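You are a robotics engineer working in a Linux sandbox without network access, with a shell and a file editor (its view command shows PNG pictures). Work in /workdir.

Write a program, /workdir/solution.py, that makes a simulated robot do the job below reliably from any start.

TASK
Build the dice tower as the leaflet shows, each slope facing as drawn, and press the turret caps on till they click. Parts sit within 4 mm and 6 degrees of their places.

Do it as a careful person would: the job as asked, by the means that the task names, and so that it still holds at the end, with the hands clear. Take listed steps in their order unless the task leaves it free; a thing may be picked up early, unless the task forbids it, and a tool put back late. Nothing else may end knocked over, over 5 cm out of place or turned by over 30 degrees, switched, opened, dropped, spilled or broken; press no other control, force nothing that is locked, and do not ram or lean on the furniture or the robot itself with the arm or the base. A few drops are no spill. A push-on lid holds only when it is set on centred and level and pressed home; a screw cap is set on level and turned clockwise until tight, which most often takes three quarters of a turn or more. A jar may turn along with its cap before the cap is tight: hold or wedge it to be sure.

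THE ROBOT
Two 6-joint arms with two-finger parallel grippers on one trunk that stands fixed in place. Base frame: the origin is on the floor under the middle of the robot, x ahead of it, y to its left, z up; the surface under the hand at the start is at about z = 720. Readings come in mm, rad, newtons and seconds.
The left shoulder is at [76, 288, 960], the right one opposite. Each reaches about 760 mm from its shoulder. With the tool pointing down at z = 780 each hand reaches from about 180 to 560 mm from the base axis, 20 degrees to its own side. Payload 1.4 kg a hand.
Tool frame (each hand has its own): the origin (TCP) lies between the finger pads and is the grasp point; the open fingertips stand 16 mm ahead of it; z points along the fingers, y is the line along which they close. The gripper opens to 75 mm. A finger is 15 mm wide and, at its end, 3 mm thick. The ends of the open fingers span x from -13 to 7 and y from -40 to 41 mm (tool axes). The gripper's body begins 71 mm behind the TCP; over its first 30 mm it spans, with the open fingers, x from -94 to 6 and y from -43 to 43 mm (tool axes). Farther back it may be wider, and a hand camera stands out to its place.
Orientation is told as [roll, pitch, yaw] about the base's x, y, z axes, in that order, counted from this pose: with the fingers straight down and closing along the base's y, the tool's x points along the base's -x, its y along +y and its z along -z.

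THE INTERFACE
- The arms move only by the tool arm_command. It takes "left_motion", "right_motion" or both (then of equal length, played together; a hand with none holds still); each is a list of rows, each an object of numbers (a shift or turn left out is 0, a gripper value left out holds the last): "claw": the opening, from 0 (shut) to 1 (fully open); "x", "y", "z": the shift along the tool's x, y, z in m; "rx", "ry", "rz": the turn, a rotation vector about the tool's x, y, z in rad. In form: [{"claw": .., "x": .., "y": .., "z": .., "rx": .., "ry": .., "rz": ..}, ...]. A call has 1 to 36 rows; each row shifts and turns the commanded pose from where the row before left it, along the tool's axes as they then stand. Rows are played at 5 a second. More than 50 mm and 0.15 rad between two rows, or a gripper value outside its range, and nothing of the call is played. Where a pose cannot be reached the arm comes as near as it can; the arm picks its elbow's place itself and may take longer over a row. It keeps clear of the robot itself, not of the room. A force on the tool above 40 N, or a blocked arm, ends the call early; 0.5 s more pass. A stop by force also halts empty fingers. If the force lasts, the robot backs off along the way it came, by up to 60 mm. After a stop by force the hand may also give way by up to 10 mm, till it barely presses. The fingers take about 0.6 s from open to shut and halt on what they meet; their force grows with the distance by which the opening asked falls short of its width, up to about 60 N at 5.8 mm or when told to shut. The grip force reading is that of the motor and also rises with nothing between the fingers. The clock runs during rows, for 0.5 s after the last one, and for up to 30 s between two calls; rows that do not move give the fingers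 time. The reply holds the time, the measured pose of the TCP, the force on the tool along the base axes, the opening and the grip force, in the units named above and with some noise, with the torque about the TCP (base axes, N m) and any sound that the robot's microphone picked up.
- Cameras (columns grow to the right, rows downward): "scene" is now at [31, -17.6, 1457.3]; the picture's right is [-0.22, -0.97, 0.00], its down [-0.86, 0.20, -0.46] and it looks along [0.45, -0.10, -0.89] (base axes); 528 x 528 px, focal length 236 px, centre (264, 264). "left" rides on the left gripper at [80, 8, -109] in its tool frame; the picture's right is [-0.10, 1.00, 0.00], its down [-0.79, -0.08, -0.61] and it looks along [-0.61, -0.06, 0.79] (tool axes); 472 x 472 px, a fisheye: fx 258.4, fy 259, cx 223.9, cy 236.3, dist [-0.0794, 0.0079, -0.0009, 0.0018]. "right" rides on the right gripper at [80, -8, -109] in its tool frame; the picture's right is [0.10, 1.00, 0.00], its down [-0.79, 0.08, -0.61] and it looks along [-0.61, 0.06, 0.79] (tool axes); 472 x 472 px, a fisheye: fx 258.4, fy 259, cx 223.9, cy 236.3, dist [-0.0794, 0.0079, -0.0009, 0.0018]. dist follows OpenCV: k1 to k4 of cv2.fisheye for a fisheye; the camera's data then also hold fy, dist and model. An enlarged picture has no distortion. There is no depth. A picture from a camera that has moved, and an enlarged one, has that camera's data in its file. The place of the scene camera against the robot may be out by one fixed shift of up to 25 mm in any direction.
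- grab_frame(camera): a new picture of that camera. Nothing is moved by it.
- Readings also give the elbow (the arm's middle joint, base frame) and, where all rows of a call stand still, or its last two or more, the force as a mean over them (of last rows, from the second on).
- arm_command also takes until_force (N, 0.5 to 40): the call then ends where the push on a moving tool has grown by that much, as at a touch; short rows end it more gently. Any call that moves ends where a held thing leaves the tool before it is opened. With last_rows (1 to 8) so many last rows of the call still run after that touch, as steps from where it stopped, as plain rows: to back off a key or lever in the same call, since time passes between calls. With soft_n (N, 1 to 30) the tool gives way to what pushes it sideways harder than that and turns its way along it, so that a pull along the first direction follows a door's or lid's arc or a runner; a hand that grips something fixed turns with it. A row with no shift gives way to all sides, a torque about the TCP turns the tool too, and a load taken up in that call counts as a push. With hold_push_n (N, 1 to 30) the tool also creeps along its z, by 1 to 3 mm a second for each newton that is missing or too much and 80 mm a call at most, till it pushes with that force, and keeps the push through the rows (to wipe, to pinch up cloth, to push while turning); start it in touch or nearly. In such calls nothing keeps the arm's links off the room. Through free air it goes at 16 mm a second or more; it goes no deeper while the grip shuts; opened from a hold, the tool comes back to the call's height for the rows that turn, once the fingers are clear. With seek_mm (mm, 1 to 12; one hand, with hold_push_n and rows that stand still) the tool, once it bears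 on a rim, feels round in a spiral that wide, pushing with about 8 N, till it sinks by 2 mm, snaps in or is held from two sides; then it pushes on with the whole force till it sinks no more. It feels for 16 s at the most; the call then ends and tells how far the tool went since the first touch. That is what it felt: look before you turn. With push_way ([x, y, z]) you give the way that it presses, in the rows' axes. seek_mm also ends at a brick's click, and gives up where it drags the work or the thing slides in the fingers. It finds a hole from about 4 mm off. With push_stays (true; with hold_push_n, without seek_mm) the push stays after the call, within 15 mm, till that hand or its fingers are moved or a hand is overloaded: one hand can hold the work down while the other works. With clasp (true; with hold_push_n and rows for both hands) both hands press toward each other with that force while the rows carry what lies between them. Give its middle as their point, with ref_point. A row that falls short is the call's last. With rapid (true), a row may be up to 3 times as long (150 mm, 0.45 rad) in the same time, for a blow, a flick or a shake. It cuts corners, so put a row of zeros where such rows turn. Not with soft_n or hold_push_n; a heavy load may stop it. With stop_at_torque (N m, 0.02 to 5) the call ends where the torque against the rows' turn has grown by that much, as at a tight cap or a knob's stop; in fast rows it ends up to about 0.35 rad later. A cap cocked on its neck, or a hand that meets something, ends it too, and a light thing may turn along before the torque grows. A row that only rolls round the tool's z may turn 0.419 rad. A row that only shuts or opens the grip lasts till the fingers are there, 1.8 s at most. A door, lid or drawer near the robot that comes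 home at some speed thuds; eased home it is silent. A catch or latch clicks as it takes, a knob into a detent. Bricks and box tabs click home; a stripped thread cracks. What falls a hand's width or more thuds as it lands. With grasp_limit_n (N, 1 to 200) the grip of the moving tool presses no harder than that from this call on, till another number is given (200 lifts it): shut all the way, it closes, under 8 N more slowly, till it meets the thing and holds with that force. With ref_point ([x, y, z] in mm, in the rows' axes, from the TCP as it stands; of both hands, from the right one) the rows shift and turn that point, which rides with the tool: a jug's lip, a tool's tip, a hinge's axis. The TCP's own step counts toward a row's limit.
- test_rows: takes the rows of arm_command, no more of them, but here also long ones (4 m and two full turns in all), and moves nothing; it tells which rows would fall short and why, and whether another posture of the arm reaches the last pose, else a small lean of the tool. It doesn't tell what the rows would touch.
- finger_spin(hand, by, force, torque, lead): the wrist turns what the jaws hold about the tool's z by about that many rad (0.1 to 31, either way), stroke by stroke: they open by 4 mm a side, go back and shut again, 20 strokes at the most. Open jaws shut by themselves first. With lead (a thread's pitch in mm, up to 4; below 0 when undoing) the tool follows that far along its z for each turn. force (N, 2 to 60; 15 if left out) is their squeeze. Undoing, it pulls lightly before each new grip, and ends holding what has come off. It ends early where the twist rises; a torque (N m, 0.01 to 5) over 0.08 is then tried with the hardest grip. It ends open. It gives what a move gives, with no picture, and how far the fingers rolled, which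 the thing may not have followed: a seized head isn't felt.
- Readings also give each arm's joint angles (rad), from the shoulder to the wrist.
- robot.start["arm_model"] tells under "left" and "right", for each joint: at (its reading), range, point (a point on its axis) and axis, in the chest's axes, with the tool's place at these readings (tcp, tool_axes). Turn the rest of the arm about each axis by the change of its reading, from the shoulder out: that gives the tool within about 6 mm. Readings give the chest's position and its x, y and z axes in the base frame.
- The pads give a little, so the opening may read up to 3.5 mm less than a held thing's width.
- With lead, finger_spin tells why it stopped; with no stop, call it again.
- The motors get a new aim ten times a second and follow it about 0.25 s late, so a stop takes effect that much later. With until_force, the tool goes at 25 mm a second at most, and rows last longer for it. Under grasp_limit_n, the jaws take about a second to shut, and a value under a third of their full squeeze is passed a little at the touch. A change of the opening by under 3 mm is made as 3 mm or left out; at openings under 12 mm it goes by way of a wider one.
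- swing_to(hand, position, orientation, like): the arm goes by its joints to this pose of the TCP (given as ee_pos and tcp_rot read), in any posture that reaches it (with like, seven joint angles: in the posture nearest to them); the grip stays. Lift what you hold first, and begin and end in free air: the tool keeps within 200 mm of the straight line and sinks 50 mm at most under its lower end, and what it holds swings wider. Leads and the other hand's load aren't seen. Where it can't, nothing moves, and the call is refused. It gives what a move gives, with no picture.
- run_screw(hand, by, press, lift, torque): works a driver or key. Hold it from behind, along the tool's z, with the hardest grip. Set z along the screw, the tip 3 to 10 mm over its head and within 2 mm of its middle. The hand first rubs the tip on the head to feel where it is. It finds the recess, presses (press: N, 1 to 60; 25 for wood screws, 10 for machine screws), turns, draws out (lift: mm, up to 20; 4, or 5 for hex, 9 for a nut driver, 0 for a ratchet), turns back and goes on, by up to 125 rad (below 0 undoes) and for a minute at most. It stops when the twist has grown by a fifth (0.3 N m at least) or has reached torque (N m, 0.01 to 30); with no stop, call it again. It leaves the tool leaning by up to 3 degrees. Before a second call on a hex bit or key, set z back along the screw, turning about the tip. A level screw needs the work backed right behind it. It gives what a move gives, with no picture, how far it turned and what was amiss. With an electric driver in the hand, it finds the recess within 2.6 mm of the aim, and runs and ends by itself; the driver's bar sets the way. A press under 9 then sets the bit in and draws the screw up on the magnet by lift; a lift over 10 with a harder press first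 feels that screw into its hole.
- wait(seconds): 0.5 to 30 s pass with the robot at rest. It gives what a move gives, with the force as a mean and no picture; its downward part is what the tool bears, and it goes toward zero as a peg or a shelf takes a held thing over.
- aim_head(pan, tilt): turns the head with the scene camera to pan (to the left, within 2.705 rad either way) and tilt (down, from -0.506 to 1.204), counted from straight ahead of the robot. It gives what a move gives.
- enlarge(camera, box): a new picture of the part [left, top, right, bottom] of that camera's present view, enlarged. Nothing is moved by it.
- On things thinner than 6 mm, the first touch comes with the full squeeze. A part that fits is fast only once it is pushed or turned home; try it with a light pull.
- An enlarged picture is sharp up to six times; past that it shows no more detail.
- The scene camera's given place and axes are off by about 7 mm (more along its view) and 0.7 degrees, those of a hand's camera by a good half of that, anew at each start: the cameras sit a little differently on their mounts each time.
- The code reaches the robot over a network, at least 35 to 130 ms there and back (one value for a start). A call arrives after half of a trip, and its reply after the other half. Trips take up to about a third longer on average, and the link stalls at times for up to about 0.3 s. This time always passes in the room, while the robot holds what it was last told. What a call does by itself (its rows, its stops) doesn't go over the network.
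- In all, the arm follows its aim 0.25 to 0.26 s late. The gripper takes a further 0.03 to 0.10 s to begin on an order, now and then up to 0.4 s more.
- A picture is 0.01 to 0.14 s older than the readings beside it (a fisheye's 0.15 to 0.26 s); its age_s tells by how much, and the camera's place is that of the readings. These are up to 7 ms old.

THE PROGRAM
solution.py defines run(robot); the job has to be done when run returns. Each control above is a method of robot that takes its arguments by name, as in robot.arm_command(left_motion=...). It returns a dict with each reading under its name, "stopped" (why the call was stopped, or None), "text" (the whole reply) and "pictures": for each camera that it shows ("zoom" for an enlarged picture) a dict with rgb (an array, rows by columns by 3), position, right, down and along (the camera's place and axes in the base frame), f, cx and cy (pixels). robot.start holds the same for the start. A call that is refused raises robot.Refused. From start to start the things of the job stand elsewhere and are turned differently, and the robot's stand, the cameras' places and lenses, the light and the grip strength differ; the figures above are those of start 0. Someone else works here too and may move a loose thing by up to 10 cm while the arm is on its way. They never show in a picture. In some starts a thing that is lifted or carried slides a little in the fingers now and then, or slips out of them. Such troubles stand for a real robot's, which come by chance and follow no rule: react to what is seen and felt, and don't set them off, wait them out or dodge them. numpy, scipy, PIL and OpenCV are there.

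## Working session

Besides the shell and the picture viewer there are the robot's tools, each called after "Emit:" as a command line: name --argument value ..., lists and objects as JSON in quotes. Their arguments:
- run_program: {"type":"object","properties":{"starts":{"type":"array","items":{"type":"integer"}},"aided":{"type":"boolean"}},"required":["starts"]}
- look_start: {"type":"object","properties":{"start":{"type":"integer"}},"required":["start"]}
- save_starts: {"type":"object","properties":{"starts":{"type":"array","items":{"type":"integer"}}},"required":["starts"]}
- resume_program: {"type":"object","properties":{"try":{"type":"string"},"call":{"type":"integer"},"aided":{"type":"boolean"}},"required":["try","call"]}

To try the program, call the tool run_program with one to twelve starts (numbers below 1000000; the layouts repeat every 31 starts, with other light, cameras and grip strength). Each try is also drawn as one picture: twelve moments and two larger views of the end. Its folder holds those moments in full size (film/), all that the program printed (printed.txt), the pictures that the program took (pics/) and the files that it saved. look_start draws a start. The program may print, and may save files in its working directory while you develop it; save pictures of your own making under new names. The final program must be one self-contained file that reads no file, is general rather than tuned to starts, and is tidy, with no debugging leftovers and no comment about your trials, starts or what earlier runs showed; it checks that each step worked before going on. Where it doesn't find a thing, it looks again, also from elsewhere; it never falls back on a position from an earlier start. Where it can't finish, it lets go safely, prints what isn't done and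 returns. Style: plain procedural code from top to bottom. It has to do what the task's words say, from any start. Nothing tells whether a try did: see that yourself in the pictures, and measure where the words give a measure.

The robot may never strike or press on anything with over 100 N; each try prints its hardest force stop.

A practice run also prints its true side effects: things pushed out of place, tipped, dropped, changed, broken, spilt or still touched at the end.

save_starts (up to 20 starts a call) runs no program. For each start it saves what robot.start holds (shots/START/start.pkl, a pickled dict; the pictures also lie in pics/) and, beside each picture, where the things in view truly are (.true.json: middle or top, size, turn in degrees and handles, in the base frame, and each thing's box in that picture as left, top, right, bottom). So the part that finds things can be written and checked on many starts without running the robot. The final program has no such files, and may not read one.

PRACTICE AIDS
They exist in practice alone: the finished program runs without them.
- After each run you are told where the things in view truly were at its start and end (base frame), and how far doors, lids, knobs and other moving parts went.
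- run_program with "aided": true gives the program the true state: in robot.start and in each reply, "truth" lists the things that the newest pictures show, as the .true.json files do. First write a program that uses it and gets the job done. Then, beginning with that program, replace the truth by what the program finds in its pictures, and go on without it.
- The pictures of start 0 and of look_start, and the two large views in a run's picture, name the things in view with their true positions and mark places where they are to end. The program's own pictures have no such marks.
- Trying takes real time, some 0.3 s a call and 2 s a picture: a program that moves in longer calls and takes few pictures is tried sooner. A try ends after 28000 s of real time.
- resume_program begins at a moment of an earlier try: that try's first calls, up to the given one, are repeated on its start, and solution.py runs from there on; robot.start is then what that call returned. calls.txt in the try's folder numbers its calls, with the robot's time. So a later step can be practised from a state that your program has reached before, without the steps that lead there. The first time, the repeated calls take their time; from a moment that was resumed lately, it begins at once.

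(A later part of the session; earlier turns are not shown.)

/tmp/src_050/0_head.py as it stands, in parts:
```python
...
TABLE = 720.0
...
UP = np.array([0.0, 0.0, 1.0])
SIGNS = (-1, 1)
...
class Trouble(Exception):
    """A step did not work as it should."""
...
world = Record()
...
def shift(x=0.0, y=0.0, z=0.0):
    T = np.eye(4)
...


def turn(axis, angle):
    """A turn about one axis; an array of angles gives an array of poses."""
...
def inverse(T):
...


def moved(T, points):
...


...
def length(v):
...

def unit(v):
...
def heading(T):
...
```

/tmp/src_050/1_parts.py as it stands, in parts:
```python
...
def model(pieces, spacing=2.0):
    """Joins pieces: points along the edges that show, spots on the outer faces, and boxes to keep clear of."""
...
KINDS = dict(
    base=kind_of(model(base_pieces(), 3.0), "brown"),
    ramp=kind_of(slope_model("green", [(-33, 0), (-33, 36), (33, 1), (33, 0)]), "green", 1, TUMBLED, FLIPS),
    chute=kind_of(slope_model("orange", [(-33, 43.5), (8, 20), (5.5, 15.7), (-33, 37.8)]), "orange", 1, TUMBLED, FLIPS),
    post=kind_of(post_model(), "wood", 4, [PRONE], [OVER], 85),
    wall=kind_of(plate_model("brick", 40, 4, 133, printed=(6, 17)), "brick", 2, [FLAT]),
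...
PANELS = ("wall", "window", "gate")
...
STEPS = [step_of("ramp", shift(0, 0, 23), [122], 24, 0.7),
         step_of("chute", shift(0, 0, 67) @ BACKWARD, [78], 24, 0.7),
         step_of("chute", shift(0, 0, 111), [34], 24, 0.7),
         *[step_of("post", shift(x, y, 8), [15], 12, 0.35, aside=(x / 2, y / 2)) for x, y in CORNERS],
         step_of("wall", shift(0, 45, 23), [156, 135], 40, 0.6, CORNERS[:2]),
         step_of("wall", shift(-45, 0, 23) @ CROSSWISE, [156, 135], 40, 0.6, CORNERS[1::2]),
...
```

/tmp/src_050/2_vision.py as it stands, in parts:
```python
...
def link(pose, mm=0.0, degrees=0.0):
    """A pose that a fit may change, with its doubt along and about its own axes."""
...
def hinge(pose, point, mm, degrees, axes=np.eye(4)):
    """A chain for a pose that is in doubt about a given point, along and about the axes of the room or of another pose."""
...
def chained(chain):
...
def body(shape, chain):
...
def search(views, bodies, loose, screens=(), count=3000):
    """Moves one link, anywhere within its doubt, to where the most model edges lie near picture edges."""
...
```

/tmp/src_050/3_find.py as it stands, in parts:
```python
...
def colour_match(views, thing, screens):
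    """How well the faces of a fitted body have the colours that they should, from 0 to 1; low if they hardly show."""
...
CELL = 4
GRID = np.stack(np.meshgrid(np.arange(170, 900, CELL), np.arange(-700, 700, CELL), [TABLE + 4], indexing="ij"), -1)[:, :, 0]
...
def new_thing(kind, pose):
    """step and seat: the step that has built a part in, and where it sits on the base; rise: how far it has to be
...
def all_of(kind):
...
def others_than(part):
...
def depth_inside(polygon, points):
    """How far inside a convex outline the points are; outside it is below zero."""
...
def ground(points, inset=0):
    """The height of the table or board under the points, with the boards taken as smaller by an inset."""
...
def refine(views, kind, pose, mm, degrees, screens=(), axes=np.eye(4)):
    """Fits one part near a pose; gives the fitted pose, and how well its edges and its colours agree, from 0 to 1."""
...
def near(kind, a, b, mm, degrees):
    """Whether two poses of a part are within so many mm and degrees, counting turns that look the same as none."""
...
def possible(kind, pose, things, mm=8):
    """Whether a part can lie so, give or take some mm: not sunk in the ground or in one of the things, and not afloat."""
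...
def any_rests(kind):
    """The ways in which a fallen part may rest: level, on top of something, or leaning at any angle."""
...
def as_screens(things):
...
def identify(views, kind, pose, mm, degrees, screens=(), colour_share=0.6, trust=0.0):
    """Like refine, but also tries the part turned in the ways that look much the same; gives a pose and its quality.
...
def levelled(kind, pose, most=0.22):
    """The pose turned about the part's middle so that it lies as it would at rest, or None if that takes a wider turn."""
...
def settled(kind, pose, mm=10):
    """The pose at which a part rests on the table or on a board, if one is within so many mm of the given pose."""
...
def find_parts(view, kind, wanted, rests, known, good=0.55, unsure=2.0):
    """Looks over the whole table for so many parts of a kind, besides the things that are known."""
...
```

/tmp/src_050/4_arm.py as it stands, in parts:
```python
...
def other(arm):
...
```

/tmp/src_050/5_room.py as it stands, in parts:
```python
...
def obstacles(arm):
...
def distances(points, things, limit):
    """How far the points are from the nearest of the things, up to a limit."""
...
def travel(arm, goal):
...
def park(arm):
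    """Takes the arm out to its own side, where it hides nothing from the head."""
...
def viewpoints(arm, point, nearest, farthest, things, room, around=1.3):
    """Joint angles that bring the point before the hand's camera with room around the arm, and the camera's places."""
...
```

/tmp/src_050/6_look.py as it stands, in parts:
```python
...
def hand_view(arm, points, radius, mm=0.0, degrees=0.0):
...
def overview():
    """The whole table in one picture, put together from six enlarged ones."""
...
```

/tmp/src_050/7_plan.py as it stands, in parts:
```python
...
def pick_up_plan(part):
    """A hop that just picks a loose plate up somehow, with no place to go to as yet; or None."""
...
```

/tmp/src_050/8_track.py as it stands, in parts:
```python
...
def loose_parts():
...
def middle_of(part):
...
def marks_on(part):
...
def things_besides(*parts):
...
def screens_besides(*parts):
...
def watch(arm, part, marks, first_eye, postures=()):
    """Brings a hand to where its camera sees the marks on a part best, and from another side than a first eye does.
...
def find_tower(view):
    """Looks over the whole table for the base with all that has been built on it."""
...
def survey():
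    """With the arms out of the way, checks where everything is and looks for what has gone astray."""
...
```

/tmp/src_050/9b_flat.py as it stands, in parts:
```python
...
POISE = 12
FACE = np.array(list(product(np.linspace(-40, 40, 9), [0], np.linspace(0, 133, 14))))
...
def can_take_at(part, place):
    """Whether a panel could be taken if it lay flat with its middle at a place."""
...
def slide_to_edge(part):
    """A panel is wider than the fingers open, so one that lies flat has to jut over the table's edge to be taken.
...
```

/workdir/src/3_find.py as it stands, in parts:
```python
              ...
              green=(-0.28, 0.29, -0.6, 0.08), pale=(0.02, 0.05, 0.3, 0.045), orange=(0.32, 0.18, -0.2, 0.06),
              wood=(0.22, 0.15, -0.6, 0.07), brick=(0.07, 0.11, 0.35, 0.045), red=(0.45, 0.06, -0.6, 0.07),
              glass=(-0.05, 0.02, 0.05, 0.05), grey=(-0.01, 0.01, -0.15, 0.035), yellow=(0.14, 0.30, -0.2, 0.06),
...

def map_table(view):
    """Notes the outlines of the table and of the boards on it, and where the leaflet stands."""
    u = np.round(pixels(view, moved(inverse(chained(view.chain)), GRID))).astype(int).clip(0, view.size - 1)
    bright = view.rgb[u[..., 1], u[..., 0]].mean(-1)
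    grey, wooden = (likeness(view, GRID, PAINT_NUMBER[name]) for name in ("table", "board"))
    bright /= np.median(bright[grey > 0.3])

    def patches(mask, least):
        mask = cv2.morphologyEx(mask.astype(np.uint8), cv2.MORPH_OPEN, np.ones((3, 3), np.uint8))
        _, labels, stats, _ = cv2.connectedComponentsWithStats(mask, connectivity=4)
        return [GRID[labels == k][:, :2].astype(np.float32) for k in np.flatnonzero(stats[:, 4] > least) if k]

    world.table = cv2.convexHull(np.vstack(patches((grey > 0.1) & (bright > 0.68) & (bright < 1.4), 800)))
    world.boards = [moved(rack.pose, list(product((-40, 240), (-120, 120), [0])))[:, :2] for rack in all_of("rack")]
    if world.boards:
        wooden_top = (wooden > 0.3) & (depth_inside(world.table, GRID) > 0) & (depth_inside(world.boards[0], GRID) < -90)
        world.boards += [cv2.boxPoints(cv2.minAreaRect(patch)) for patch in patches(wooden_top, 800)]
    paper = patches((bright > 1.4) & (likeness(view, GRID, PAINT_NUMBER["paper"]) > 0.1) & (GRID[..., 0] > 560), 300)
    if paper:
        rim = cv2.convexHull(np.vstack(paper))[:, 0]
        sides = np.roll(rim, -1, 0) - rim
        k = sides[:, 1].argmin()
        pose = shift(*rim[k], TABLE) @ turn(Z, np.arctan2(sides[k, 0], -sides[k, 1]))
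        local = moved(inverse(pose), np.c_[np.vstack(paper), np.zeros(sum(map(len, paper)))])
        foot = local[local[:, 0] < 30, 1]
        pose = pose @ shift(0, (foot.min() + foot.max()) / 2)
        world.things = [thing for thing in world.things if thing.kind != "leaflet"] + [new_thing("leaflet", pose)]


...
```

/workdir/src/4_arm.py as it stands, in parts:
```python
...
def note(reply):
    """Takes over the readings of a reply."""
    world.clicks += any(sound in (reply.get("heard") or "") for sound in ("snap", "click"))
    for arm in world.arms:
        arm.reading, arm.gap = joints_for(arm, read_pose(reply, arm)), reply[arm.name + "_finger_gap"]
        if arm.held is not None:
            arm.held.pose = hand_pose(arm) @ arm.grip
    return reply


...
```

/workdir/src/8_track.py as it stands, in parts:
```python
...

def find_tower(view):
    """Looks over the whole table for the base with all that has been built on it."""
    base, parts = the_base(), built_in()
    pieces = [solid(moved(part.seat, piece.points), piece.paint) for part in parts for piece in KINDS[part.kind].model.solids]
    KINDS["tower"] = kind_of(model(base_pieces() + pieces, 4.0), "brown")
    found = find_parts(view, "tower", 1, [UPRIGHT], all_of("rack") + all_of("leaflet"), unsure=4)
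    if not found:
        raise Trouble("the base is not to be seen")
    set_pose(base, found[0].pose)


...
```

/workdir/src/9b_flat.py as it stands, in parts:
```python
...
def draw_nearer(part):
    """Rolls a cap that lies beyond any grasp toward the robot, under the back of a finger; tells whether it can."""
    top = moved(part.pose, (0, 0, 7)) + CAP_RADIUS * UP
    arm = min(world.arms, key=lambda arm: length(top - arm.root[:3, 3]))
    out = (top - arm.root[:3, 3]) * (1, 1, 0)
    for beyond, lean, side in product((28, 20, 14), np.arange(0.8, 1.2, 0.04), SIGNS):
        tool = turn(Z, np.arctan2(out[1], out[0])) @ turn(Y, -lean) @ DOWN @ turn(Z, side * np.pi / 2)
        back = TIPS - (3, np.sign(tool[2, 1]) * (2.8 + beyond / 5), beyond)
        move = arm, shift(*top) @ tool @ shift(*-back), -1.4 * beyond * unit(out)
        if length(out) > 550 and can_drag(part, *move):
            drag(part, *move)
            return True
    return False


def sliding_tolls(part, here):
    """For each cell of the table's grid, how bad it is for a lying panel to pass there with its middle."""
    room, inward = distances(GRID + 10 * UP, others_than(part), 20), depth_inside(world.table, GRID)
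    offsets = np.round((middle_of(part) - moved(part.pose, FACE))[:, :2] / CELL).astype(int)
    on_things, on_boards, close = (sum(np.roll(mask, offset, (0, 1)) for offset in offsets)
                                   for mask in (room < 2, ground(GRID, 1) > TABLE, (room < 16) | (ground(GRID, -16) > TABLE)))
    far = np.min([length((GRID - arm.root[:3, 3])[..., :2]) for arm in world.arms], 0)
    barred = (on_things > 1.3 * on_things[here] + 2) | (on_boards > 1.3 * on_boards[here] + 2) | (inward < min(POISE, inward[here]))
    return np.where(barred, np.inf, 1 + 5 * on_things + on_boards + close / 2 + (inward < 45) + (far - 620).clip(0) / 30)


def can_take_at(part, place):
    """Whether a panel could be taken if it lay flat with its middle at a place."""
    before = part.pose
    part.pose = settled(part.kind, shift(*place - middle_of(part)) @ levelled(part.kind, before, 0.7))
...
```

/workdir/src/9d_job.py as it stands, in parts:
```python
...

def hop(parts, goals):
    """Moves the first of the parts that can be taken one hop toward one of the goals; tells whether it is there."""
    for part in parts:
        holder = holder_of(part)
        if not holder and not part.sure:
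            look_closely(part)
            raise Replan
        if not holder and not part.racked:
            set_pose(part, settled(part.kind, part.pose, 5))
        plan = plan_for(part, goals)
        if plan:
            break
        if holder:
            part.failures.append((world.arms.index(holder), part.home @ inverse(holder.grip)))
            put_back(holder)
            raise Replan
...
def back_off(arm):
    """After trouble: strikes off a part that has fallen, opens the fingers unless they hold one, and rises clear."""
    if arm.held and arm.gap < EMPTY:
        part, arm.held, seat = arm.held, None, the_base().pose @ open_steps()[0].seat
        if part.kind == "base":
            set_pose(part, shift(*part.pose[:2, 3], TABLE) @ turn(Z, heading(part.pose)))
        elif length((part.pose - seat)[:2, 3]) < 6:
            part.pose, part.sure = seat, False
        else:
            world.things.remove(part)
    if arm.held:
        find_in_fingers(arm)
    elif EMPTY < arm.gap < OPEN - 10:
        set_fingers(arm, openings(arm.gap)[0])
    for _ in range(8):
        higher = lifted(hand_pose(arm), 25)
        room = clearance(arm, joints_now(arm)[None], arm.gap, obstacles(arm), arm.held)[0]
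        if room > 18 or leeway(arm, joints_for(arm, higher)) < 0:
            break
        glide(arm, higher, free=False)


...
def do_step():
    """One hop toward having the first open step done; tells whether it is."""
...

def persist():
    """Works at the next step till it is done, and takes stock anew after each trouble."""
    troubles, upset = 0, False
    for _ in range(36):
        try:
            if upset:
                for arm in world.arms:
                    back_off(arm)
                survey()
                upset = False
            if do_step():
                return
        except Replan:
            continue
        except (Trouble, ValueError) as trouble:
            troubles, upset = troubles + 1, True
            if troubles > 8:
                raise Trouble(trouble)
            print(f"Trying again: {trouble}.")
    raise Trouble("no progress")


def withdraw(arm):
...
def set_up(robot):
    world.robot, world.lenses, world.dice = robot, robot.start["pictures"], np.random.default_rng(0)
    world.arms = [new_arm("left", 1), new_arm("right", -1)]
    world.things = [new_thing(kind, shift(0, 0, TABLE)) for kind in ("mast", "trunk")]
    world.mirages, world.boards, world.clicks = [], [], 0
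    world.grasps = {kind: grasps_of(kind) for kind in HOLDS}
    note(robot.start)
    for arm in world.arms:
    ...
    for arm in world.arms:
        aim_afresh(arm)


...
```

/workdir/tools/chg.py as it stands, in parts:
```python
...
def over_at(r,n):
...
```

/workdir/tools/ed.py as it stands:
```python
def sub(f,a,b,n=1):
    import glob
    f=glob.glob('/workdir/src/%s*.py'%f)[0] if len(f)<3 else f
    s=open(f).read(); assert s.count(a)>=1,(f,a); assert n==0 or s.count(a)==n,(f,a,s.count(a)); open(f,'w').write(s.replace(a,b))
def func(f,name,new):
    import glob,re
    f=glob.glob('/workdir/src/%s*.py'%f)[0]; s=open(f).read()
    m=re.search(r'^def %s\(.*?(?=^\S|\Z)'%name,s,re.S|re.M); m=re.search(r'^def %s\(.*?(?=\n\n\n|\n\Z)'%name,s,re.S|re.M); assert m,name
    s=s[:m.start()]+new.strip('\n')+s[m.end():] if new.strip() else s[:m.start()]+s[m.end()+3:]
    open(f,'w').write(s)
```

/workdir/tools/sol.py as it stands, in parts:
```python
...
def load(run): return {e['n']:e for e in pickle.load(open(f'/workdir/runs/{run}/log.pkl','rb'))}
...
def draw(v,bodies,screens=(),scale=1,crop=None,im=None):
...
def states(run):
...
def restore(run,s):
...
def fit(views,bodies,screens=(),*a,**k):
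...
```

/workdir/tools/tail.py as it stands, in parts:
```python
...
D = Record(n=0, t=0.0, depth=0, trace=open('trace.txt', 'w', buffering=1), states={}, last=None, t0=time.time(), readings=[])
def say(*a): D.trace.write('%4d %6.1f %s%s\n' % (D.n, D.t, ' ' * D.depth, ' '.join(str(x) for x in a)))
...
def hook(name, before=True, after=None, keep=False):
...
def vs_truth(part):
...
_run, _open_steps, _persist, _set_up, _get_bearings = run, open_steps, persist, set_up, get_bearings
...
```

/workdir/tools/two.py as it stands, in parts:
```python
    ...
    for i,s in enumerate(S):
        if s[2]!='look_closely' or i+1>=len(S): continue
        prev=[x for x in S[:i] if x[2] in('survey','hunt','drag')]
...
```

```bash
cd /workdir/tools && python3 - <<'E'
from ed import *
sub('3','red=(0.45, 0.06, -0.6, 0.07)','red=(0.39, 0.04, -0.35, 0.09)')
func('8','look_closely','''
def arms_near(point):
    return sorted(world.arms, key=lambda arm: length(point - arm.root[:3, 3]))


def look_closely(part, eye):
    """Fits a part anew with a hand's camera, as it may lie nearer to an eye than it seemed, or farther from it.

    Gives the quality of the fit, which is 0 if the part doesn't show, and the camera's place.
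    """
    point, shape = middle_of(part), KINDS[part.kind].model
    for arm in arms_near(point):
        park(other(arm))
        if watch(arm, part, marks_on(part), eye):
            view, screens = hand_view(arm, point, 0.6 * shape.radius + 55), screens_besides(part)
            poses = [shift(*unit(eye - point) * nearer) @ part.pose for nearer in (0, 14, -14, 28, -28)]
            fits = [identify([view], part.kind, pose, 4, 5, screens, 0.3, 0.035) for pose in poses]
            for rests, enough in ((KINDS[part.kind].rests, 0.9), (any_rests(part.kind), 0.72)):
                if max(quality for _, quality in fits) < enough:
                    fits += [identify([view], part.kind, found.pose, 2, 2, screens, 0.3, 0.035)
                             for found in find_parts(view, part.kind, 1, rests, things_besides(part), 0.62)]
            fits = [(pose, quality) for pose, quality in fits if quality > 0.55
                    and length(moved(pose, shape.middle) - point) < 90 and possible(part.kind, pose, things_besides(part))]
            if fits:
                part.pose, quality = max(fits, key=lambda item: item[1] + 0.06 * (levelled(part.kind, item[0]) is not None))
                return quality, chained(view.chain)[:3, 3]
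    return 0, eye


def make_sure(part, eye):
    """Tells whether a part is about where an eye has seen it, and strikes it off if not.

    Any straight edges look somewhat like a panel, so a panel has to show well, or fairly well from several sides.
    """
    doubt = 0.15 if part.kind in PANELS else -0.05
    for _ in range(3):
        quality, eye = look_closely(part, eye)
        doubt += 0.6 - quality
        if doubt < 0 or not quality:
            break
    part.sure = doubt < 0
    if not part.sure:
        world.things.remove(part)
        world.mirages.append(part)
    return part.sure
''')
func('8','hunt','''
def searching_views(kind):
    """Takes one picture of the table after another: with the head, then with the hands where a part was lost and all over."""
    for arm in world.arms:
        park(arm)
    view = overview()
    yield view
    points = [np.array([x, side * y, TABLE]) for (x, y), side in product(((480, 80), (330, 330), (560, 330), (260, 30)), SIGNS)]
    for point in ([world.last_seen[kind]] * 3 if kind in world.last_seen else []) + points:
        arm = arms_near(point)[0]
        park(other(arm))
        postures, eyes = viewpoints(arm, point, 300, 420, obstacles(arm), 50)
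        if len(postures):
            apart = np.minimum(length(eyes - chained(view.chain)[:3, 3]), 300)
            travel(arm, postures[(unit(eyes - point)[:, 2] + apart / 600 + world.dice.uniform(0, 0.3, len(eyes))).argmax()])
            view = hand_view(arm, point, 230)
            yield view


def hunt(kind):
    """Looks for a lost part, which may lean or lie on something."""
    for view in searching_views(kind):
        for part in find_parts(view, kind, 1, any_rests(kind), world.things, 0.5):
            world.things.append(part)
            if make_sure(part, chained(view.chain)[:3, 3]):
                return
    world.mirages = []
    raise Trouble(f"a {kind} is missing")


def mark_last_seen(part):
    world.last_seen[part.kind] = np.r_[middle_of(part)[:2], TABLE]


def follow_rack(view):
    """Notes it if the rack has been nudged, with all that stands in it."""
    rack = all_of("rack")[0]
    pose, edges, _ = refine([view], "rack", rack.pose, (12, 12, 0), (0, 0, 3), screens_besides(rack))
    if edges > 0.5 and not near("rack", rack.pose, pose, 3, 1.5):
        change = pose @ inverse(rack.pose)
        for thing in [rack] + [part for part in loose_parts() if part.racked]:
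            thing.pose = change @ thing.pose
        world.boards[0] = rack_outline(rack)
''')
sub('3','''def map_table(view):''','''def rack_outline(rack):
    return moved(rack.pose, list(product((-40, 240), (-120, 120), [0])))[:, :2]


def map_table(view):''')
sub('3','''[moved(rack.pose, list(product((-40, 240), (-120, 120), [0])))[:, :2] for rack in all_of("rack")]''','''[rack_outline(rack) for rack in all_of("rack")]''')
sub('8','''        find_tower(view)
''','''        find_tower(view)
    follow_rack(view)
''')
sub('9b','''    arm = min(world.arms, key=lambda arm: length(top - arm.root[:3, 3]))
''','''    arm = arms_near(top)[0]
''')
sub('9d','''            look_closely(part)
            raise Replan
''','''            if not make_sure(part, world.head[:3, 3]):
                hunt(part.kind)
            raise Replan
        mark_last_seen(part)
''')
sub('9d','''        else:
            world.things.remove(part)
''','''        else:
            mark_last_seen(part)
            world.things.remove(part)
''')
sub('9d','world.mirages, world.boards, world.clicks = [], [], 0','world.mirages, world.last_seen, world.boards, world.clicks = [], {}, [], 0')
sub('4','''    world.clicks += any''','''    world.time = reply["time"]
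    world.clicks += any''')
func('9d','persist','''
def persist():
    """Works at the next step till it is done, and takes stock anew after each trouble."""
    troubles, upset, deadline = 0, False, world.time + PATIENCE
    for _ in range(48):
        try:
            if upset:
                for arm in world.arms:
                    back_off(arm)
                survey()
                upset = False
            if do_step():
                return
        except Replan:
            continue
        except (Trouble, ValueError) as trouble:
            troubles, upset = troubles + 1, True
            if troubles > RETRIES or world.time > deadline:
                raise Trouble(trouble)
            print(f"Trying again: {trouble}.")
    raise Trouble("no progress")
''')
sub('9d','''def hop(parts, goals):''','''# How often, and for how many seconds, one step is tried again.
RETRIES, PATIENCE = 11, 2000


def hop(parts, goals):''')
func('9b','sliding_tolls','''
def sliding_tolls(part, here):
    """For each cell of the table's grid, how bad it is for a lying panel to pass there with its middle.

    One that lies flat on the table would catch on a board's edge.
    """
    room, inward = distances(GRID + 10 * UP, others_than(part), 20), depth_inside(world.table, GRID)
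    offsets = np.round((middle_of(part) - moved(part.pose, FACE))[:, :2] / CELL).astype(int)
    masks = room < 2, ground(GRID, 1) > TABLE, ground(GRID, -8) > middle_of(part)[2] + 4, (room < 16) | (ground(GRID, -16) > TABLE)
    on_things, on_boards, catching, close = (sum(np.roll(mask, offset, (0, 1)) for offset in offsets) for mask in masks)
    far = np.min([length((GRID - arm.root[:3, 3])[..., :2]) for arm in world.arms], 0)
    barred = (on_things > 1.3 * on_things[here] + 2) | (on_boards > 1.3 * on_boards[here] + 2) | (inward < min(POISE, inward[here]))
    return np.where(barred, np.inf, 1 + 5 * (on_things + catching) + on_boards + close / 2 + (inward < 45) + (far - 620).clip(0) / 30)
''')
E
cat > rk.py <<'E'
from sol import *
from chg import over_at
for r in sys.argv[1:]:
    S=[s for s in states(r) if s[2]=='survey']
    for s in S[::max(len(S)//4,1)]:
        restore(r,s)
        for a in world.arms: a.reading=np.array([0.9*a.side,0.3,1.4,1.3,0,0]); a.held=None
        v,_=over_at(r,s[0]); rack=all_of('rack')[0]; t=time.time()
        pose,e,c=refine([v],'rack',rack.pose,(12,12,0),(0,0,3),screens_besides(rack))
        m=KINDS['rack'].model.middle
        print(r,s[0],'%.2f'%e,moved(pose,m)-moved(rack.pose,m),'%.1f deg'%np.degrees(heading(pose)-heading(rack.pose)),'%.1fs'%(time.time()-t),flush=True)
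E
(python3 rk.py 049_start9 049_start1 049_start3 049_start6 049_start7 049_start10 > /tmp/a.txt 2>&1 &) ; python3 rk.py 049_start4 049_start14 049_start11 049_start13 $(cd ../runs; ls -d 048_* | head -5) > /tmp/b.txt 2>&1; sleep 8; cat /tmp/a.txt /tmp/b.txt
```

```text
049_start9 369 0.75 [ 0.2  -1.86  0.  ] 0.0 deg 0.3s
049_start9 402 0.76 [ 0.18 -1.87  0.  ] 0.0 deg 0.2s
049_start9 432 0.75 [ 0.18 -1.89  0.  ] 0.0 deg 0.3s
049_start9 456 0.75 [ 0.17 -1.88  0.  ] 0.0 deg 0.2s
049_start9 508 0.77 [-0.28 -1.79  0.  ] 0.1 deg 0.2s
049_start1 356 0.70 [-0.45 -1.79  0.  ] 0.1 deg 0.2s
049_start1 442 0.75 [-0.54 -1.94  0.  ] 0.0 deg 0.2s
049_start1 466 0.74 [-0.54 -1.93  0.  ] -0.0 deg 0.2s
049_start1 487 0.75 [-0.54 -1.94  0.  ] 0.0 deg 0.2s
049_start1 505 0.77 [-0.53 -1.92  0.  ] 0.0 deg 0.2s
049_start1 636 0.77 [-0.5  -1.99  0.  ] -0.0 deg 0.2s
049_start3 367 0.69 [-0.31 -1.82  0.  ] 0.1 deg 0.2s
049_start3 594 0.70 [-0.31 -1.8   0.  ] 0.1 deg 0.2s
049_start6 293 0.75 [-0.15 -1.85  0.  ] 0.1 deg 0.2s
049_start6 419 0.77 [-0.29 -2.16 -0.  ] -0.0 deg 0.2s
049_start6 475 0.78 [-0.27 -2.18 -0.  ] -0.0 deg 0.3s
049_start6 605 0.78 [-0.32 -2.09  0.  ] -0.0 deg 0.2s
049_start7 315 0.75 [-0.22 -1.79 -0.  ] 0.0 deg 0.2s
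049_start7 519 0.77 [-1.68 -1.46 -0.  ] -0.4 deg 0.3s
049_start7 616 0.76 [-1.69 -1.45 -0.  ] -0.4 deg 0.2s
049_start10 307 0.75 [-0.46 -1.87 -0.  ] 0.1 deg 0.2s
049_start10 545 0.77 [-0.52 -1.87  0.  ] 0.0 deg 0.2s
049_start4 337 0.73 [-0.02 -1.81  0.  ] 0.1 deg 0.3s
049_start4 599 0.64 [20.91 14.06 -0.  ] 0.6 deg 0.2s
049_start4 676 0.64 [20.93 14.04 -0.  ] 0.6 deg 0.2s
049_start4 818 0.77 [20.75 14.07  0.  ] 0.5 deg 0.2s
049_start4 1000 0.76 [20.74 14.07  0.  ] 0.5 deg 0.2s
049_start14 411 0.69 [-0.46 -2.02  0.  ] 0.2 deg 0.2s
049_start14 438 0.71 [-0.46 -2.02  0.  ] 0.2 deg 0.2s
049_start14 460 0.70 [-0.45 -2.01  0.  ] 0.2 deg 0.2s
049_start14 479 0.70 [-0.45 -2.01  0.  ] 0.2 deg 0.2s
049_start14 503 0.71 [-0.45 -1.96  0.  ] 0.2 deg 0.2s
049_start14 522 0.70 [-0.46 -1.99  0.  ] 0.2 deg 0.2s
049_start14 621 0.74 [-0.47 -2.13  0.  ] 0.2 deg 0.3s
049_start11 373 0.64 [-0.36 -1.89 -0.  ] 0.1 deg 0.2s
049_start11 557 0.66 [-1.14 -1.56 -0.  ] -0.1 deg 0.2s
049_start13 449 0.76 [-0.38 -1.7   0.  ] 0.1 deg 0.2s
049_start13 584 0.78 [-0.41 -1.75  0.  ] 0.1 deg 0.3s
048_start59 115 0.62 [-0.19 -2.23 -0.  ] -0.0 deg 0.2s
048_start59 952 0.71 [-0.15 -1.95  0.  ] 0.1 deg 0.3s
048_start59 987 0.71 [-0.16 -1.93  0.  ] 0.0 deg 0.2s
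048_start59 1027 0.71 [-0.16 -1.94  0.  ] 0.0 deg 0.2s
048_start59 1055 0.71 [-0.14 -1.95  0.  ] 0.1 deg 0.2s
048_start61 646 0.80 [-0.18 -2.32 -0.  ] -0.0 deg 0.2s
048_start82 910 0.73 [-0.59 -1.6   0.  ] 0.1 deg 0.2s
```

```bash
cd /workdir/tools && cat > rk2.py <<'E'
from sol import *
from chg import over_at
r='049_start1'; s=[s for s in states(r) if s[2]=='survey'][-1]; restore(r,s)
for a in world.arms: a.reading=np.array([0.9*a.side,0.3,1.4,1.3,0,0]); a.held=None
v,_=over_at(r,s[0]); rack=all_of('rack')[0]
cv2.imwrite('/tmp/rk.png',draw(v,as_screens([rack]),(),3.2,40))
E
python3 rk2.py
```

```text
(no output)
```

View /tmp/rk.png

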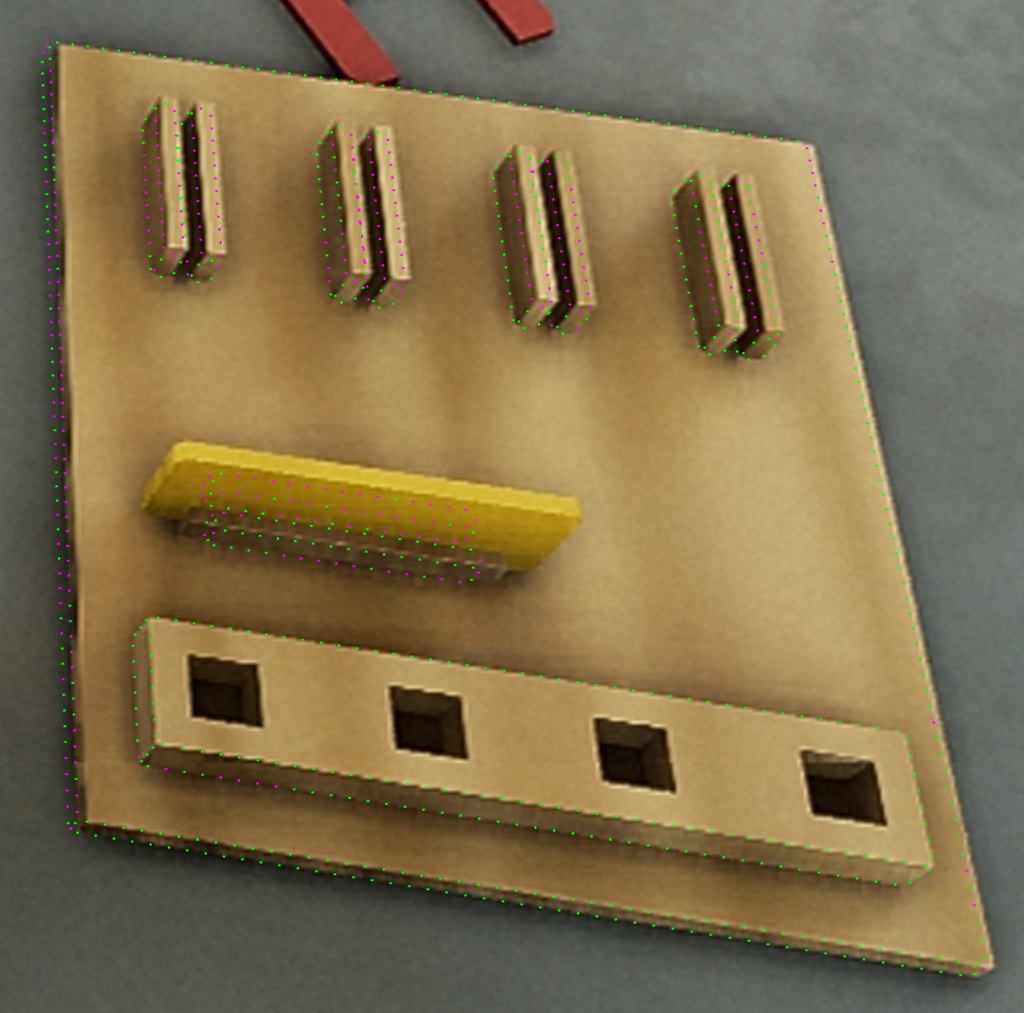

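```bash
cd /workdir/tools && python3 - <<'E'
from ed import *
sub('8','near("rack", rack.pose, pose, 3, 1.5)','near("rack", rack.pose, pose, 4.5, 1.5)')
E
cat > red.py <<'E'
from sol import *
from chg import over_at
worst=[]
for r in sorted(os.path.basename(d) for d in glob.glob('/workdir/runs/04[6789]_*')):
    try: s=[s for s in states(r) if s[2]=='do_step'][0]
    except Exception: continue
    if s[0]>80: continue
    restore(r,s)
    try: v,_=over_at(r,s[0]-9)
    except ValueError: continue
    P=[p for p in world.things if p.racked]
    for p in P:
        if p.kind in PANELS:
            m={k:colour_match([v],body(KINDS[k].model,[link(p.pose)]),as_screens([q for q in P if q is not p])) for k in PANELS}
            worst.append((round(m[p.kind]-max(x for k,x in m.items() if k!=p.kind),2),r,p.kind,{k:round(float(x),2) for k,x in m.items()}))
print(len(worst)); [print(w) for w in sorted(worst,key=lambda w:w[0])[:4]]
print('gate',sorted(w[3]['gate'] for w in worst if w[2]=='gate')[:3],'false gate',max(w[3]['gate'] for w in worst if w[2]!='gate'))
s=[s for s in states('049_start1') if s[2]=='survey'][-1]; restore('049_start1',s)
world.things=[t for t in world.things if t.kind in('rack','fence','leaflet','mast','trunk')]; world.mirages=[]
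for n in (739,835):
    v,_=over_at('050_start94',n); v.chain=hinge(world.head,all_of('rack')[0].pose[:3,3],(25,25,5),1); b=as_screens(all_of('rack')); search([v],b,v.chain[0],(),9000); fit([v],b); v.chain=[link(chained(v.chain))]
    t=time.time(); f=find_parts(v,'gate',1,any_rests('gate'),world.things,0.68); print(n,round(b[0].agree,2),[(middle_of(p),p.pose[:3,1],identify([v],'gate',p.pose,1,1)[1]) for p in f],round(time.time()-t),flush=True)
    pickle.dump([p.pose for p in f],open(f'/tmp/gate{n}.pkl','wb'))
E
python3 red.py
```

```text
88
(np.float32(0.26), '048_start88', 'window', {'wall': 0.4, 'window': 0.66, 'gate': 0.0})
(np.float32(0.32), '048_start86', 'wall', {'wall': 0.42, 'window': 0.09, 'gate': 0.0})
(np.float32(0.41), '048_start58', 'window', {'wall': 0.32, 'window': 0.73, 'gate': 0.0})
(np.float32(0.45), '049_start14', 'window', {'wall': 0.29, 'window': 0.75, 'gate': 0.0})
gate [0.79, 0.79, 0.81] false gate 0.01
739 0.76 [(array([ 632.28, -507.73,  729.4 ]), array([ 0.05, -0.04,  1.  ]), np.float64(0.756189077936542))] 22
835 0.74 [(array([ 613.37, -618.7 ,  721.08]), array([-0.01, -0.01,  1.  ]), np.float64(0.7601085098099646))] 20
```

```bash
cd /workdir/tools && python3 - <<'E'
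from ed import *
sub('3','red=(0.39, 0.04, -0.35, 0.09)','red=(0.37, 0.03, -0.3, 0.095)')
E
cat > sl2.py <<'E'
from sol import *
import sol
s=[s for s in states('049_start1') if s[2]=='survey'][-1]
def fake(part,arm,start,way):
    r=all_of('rack')[0]; d=min(-depth_inside(world.boards[0],moved(shift(*way*k)@part.pose,FACE)).max() for k in np.linspace(0.15,1,30))
    print('  drag',arm.name,middle_of(part).round(),way.round(),'gap to board %.1f'%d,flush=True); part.pose=settled(part.kind,shift(*way)@part.pose,18)
sol.drag=fake
n=int(sys.argv[1])
restore('049_start1',s); world.things=[t for t in world.things if t.kind not in('chute','ramp') and (t.kind not in PANELS or t.step)]
for a in world.arms: a.reading=np.array([0.9*a.side,0.3,1.4,1.3,0,0]); a.held=None
p=new_thing('gate',settled('gate',pickle.load(open(f'/tmp/gate{n}.pkl','rb'))[0],5)); world.things.append(p)
print(n,'start gap %.1f'%-depth_inside(world.boards[0],moved(p.pose,FACE)).max())
for k in range(6):
    if depth_inside(world.table,middle_of(p))<25 or not slide_to_edge(p): break
print('  end',middle_of(p).round())
E
(python3 sl2.py 739 > /tmp/a.txt 2>&1 &) ; python3 sl2.py 835; sleep 25; cat /tmp/a.txt
```

```text
835 start gap 1.9
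  drag right [ 613. -619.  722.] [ 9. -9. -0.] gap to board 3.4
  drag right [ 622. -628.  722.] [-16. -20.  -0.] gap to board 7.1
  drag right [ 606. -648.  722.] [-340.  -12.   -0.] gap to board 29.2
  end [ 266. -660.  722.]
739 start gap -8.0
  drag right [ 632. -508.  729.] [ 22. -36.  -7.] gap to board -3.8
  drag right [ 654. -544.  722.] [-28. -88.  -0.] gap to board 15.9
  drag right [ 626. -632.  722.] [-20. -20.  -0.] gap to board 10.4
  drag right [ 606. -652.  722.] [-340.   -8.   -0.] gap to board 30.5
  end [ 266. -660.  722.]
```

```bash
cd /workdir/tools && cat > edge.py <<'E'
from sol import *
r='049_start4'; s=[s for s in states(r) if s[2]=='drag' and s[0]==793][0]; part,arm,start,way=restore(r,s)
m=middle_of(part); print('here',m,depth_inside(world.table,m),way,part.pose[:3,2],[pick_up_plan(part) is not None for _ in range(2)])
p0=part.pose
for y in eval(sys.argv[1]):
    j=int((y+700)/4); i=(depth_inside(world.table,GRID[:,j])>POISE).argmax(); out=[]
    for a in range(0,360,30):
        part.pose=shift(*m)@turn(Z,np.radians(a))@shift(*-m)@p0
        out.append('%d:%s'%(np.degrees(np.arctan2(part.pose[1,2],part.pose[0,2])),'Y' if can_take_at(part,GRID[i,j]+(5,0,0)) else '-'))
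    print(y,GRID[i,j],' '.join(out),flush=True)
E
(python3 edge.py '[-580,-140]' > /tmp/a.txt 2>&1 &) ; time python3 edge.py '[-620,-660]'; sleep 5; cat /tmp/a.txt; awk '$1==793||$1==806' ../runs/049_start4/trace.txt | cut -c1-150 | head -40
```

```text
here [ 208.58 -572.3   722.  ] 23.603752520529696 [333.42  36.3   -0.  ] [ 0.35  0.94 -0.  ] [False, False]
-620 [ 198. -620.  724.] 69:- 99:Y 129:Y 159:- -170:- -140:Y -110:- -80:Y -50:Y -20:- 9:- 39:Y
-660 [ 202. -660.  724.] 69:- 99:Y 129:Y 159:- -170:- -140:- -110:- -80:Y -50:Y -20:- 9:- 39:-
here [ 208.58 -572.3   722.  ] 23.603752520529696 [333.42  36.3   -0.  ] [ 0.35  0.94 -0.  ] [False, False]
-580 [ 198. -580.  724.] 69:- 99:Y 129:Y 159:Y -170:- -140:Y -110:- -80:Y -50:Y -20:Y 9:- 39:Y
 793 2346.1   = look_at_part True q 0.82 [-5.3 9.3 -1.4][-0.0 0.2 -15.3] tilt 90.1 vs truth [19.6 0.7 -1.4]
 793 2346.1  RAISE do_step Replan() 
 793 2346.1 do_step  10
 793 2346.1  = plan_hop None gate@[185 -635 722 160 90]
 793 2346.1  = plan_hop None gate@[185 -635 722 160 90]
 793 2346.1  = plan_hop None gate@[185 -635 722 160 90]
 793 2346.1  = plan_hop None gate@[180 -642 722 160 90]
 793 2346.1  = plan_hop None gate@[180 -602 722 160 90]
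 793 2346.1  = plan_hop None gate@[180 -682 722 160 90]
 793 2346.1  = plan_hop None gate@[184 -722 722 160 90]
 793 2346.1  = plan_hop left grasp[37 3 52 12] T[147 545 729 58] place[168 478 722 160] T[147 545 729 58] 1 q[1.52 1.26 1.39 1.36 0.64 0.82][1.52 1.26
 793 2346.1  drag gate@[185 -635 722 160 90] right T[218 -594 739 23]  
 806 2388.1   = look_at_part True q 0.78 [4.2 -4.4 -1.1][-0.0 0.0 7.0] tilt 90.0 vs truth [21.2 12.2 -1.1]
 806 2388.1  RAISE do_step Replan() 
 806 2388.1 do_step  10
 806 2388.1  = plan_hop None gate@[522 -602 722 167 90]
 806 2388.1  = plan_hop None gate@[522 -602 722 167 90]
 806 2388.1  = plan_hop None gate@[191 -725 722 167 90]
 806 2388.1  = plan_hop None gate@[187 -645 722 167 90]
 806 2388.1  = plan_hop None gate@[187 -605 722 167 90]
 806 2388.1  = plan_hop None gate@[187 -685 722 167 90]
 806 2388.1  = plan_hop left grasp[37 2 77 12] T[152 563 728 60] place[175 475 722 167] T[152 563 728 60] 1 q[1.55 1.29 1.33 1.36 0.73 0.78][1.55 1.29
 806 2388.1  drag gate@[522 -602 722 167 90] right T[500 -548 734 52]  
real	0m29.021s
user	0m28.540s
sys	0m0.174s
```

```bash
cd /workdir && cat > tools/drop5.py <<'E'
_build_in2, _do_step2 = build_in, do_step
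class Enough(Exception): pass
D.rng = None
def do_step():
    if D.rng is None:
        D.rng = np.random.default_rng(int(abs(world.robot.start['left_ee_pos'][0]) * 10) + 5)
        D.order[:] = [3, int(D.rng.choice([7, 7, 7, 9, 9, 10, 10, 12, 12]))]; print('kind', STEPS[D.order[1]].kind)
    if D.t > 1250: raise Enough
    return _do_step2()
_find_parts2 = find_parts
def find_parts(*a, **k):
    if D.t > 1350: raise Enough
    return _find_parts2(*a, **k)
hook('make_sure', True, lambda r, a, i: '%s' % r + vs_truth(a[0]))
hook('look_closely', False, lambda r, a, i: '%.2f' % r[0] + vs_truth(a[0]))
RETRIES = 99
def persist():
    while True:
        try: return _persist()
        except Trouble as e: print('persist:', e)
def build_in(arm, place, tool):
    k = STEPS.index(place.step)
    if k != 3:
        print('HELD WELL at', D.t)
        if D.t > 950: raise Enough
        inner = world.robot; row = int(D.rng.integers(4, 13))
        class Dropper:
            start = inner.start; Refused = inner.Refused
            def __getattr__(s, name): return getattr(inner, name)
            def arm_command(s, **kw):
                key = arm.name + '_motion'
                if key not in kw: return inner.arm_command(**kw)
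                rows = kw[key][:row + 3]; rows[min(row, len(rows) - 1) - 1]['claw'] = (arm.gap + 10) / 75; world.robot = inner
                inner.arm_command(**{key: rows}); r = inner.arm_command(**{key: [dict(claw=0.0)] * 3}); say('FORCED DROP', k, row)
                return {**r, 'stopped': 'forced'}
        world.robot = Dropper()
    return _build_in2(arm, place, tool)
_run1 = _run
def _run(robot):
    with suppress(Enough): _run1(robot)
E
python3 tools/build.py && python3 tools/names.py; python3 tools/build.py dev=1 'steps=[3,7]' extra=drop5 && python3 -c "import solution" && sed -n 127,160p src/4_arm.py && grep -n "def build_in" -A28 src/9c_build.py
```

```text
2596 lines
unused ['cap_hold', 'run']
longest line 134
2767 lines

def send(arm, aims, gap=None):
    """Plays joint aims as rows. Raises Trouble if the robot stops or falls short on the way."""
    rows, pose = [], tool_pose(arm, arm.aim)
    for aim in aims:
        step = to_step(inverse(pose) @ tool_pose(arm, aim))
        count = int(max(length(step[:3]) / 45, length(step[3:]) / 0.135)) + 1
        for after in tool_pose(arm, np.linspace(arm.aim, aim, count + 1)[1:]):
            step = to_step(inverse(pose) @ after) / (1000, 1000, 1000, 1, 1, 1)
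            rows.append(dict(zip(("x", "y", "z", "rx", "ry", "rz"), step.tolist())))
            pose = after
        arm.aim = aim
    if gap is not None:
        rows[0]["claw"] = float(np.clip(gap / OPEN, 0, 1))
    for first in range(0, len(rows), 36):
        try:
            reply = note(world.robot.arm_command(**{arm.name + "_motion": rows[first:first + 36]}))
            stopped = reply["stopped"] or "out of reach" * ("out of reach" in reply["text"])
        except world.robot.Refused as refusal:
            stopped = f"refused: {refusal}"
        if stopped:
            aim_afresh(arm)
            raise Trouble(f"the {arm.name} arm did not get there ({stopped})")


def follow(arm, path, beyond=0.0, free=True):
    """Goes through joint angles, one a row. Each joint is aimed ahead by what it trails, and slackened at the end.

    beyond is a further strain, for pushing. A move through free air also teaches how far the joints trail.
    """
    points = np.vstack([joints_now(arm), path])
    ways = np.sign(np.diff(points, axis=0)) * (np.ptp(points, axis=0) > 0.001)
    aims = points[1:] - arm.offsets + load_strain(arm, points[1:]) + arm.trail.mean(0) + beyond
    ahead = aims + ways * (arm.trail[1] - arm.trail[0]) / 2
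191:def build_in(arm, place, tool):
192-    part, step = arm.held, place.step
193-    travel_to(arm, shift(*place.aside, place.rise) @ tool)
194-    check_grip(arm)
195-    post_watch(arm, step)
196-    for _ in range(4):
197-        if slide_in(arm, step):
198-            break
199-        glide(arm, lifted(hand_pose(arm), step.entries[0] + 14 - height_over(step, part)), 8, free=False)
200-    else:
201-        raise Trouble(f"the {part.kind} does not go into its place")
202-    part.rise = place.rise
203-    let_go(arm, min(place.rise, 153 - step.seat[2, 3] if step.kind in ("ramp", "chute") else 70) + 10)
204-    if not check_seat(arm, part, step):
205-        raise Trouble(f"the {part.kind} does not sit right")
```

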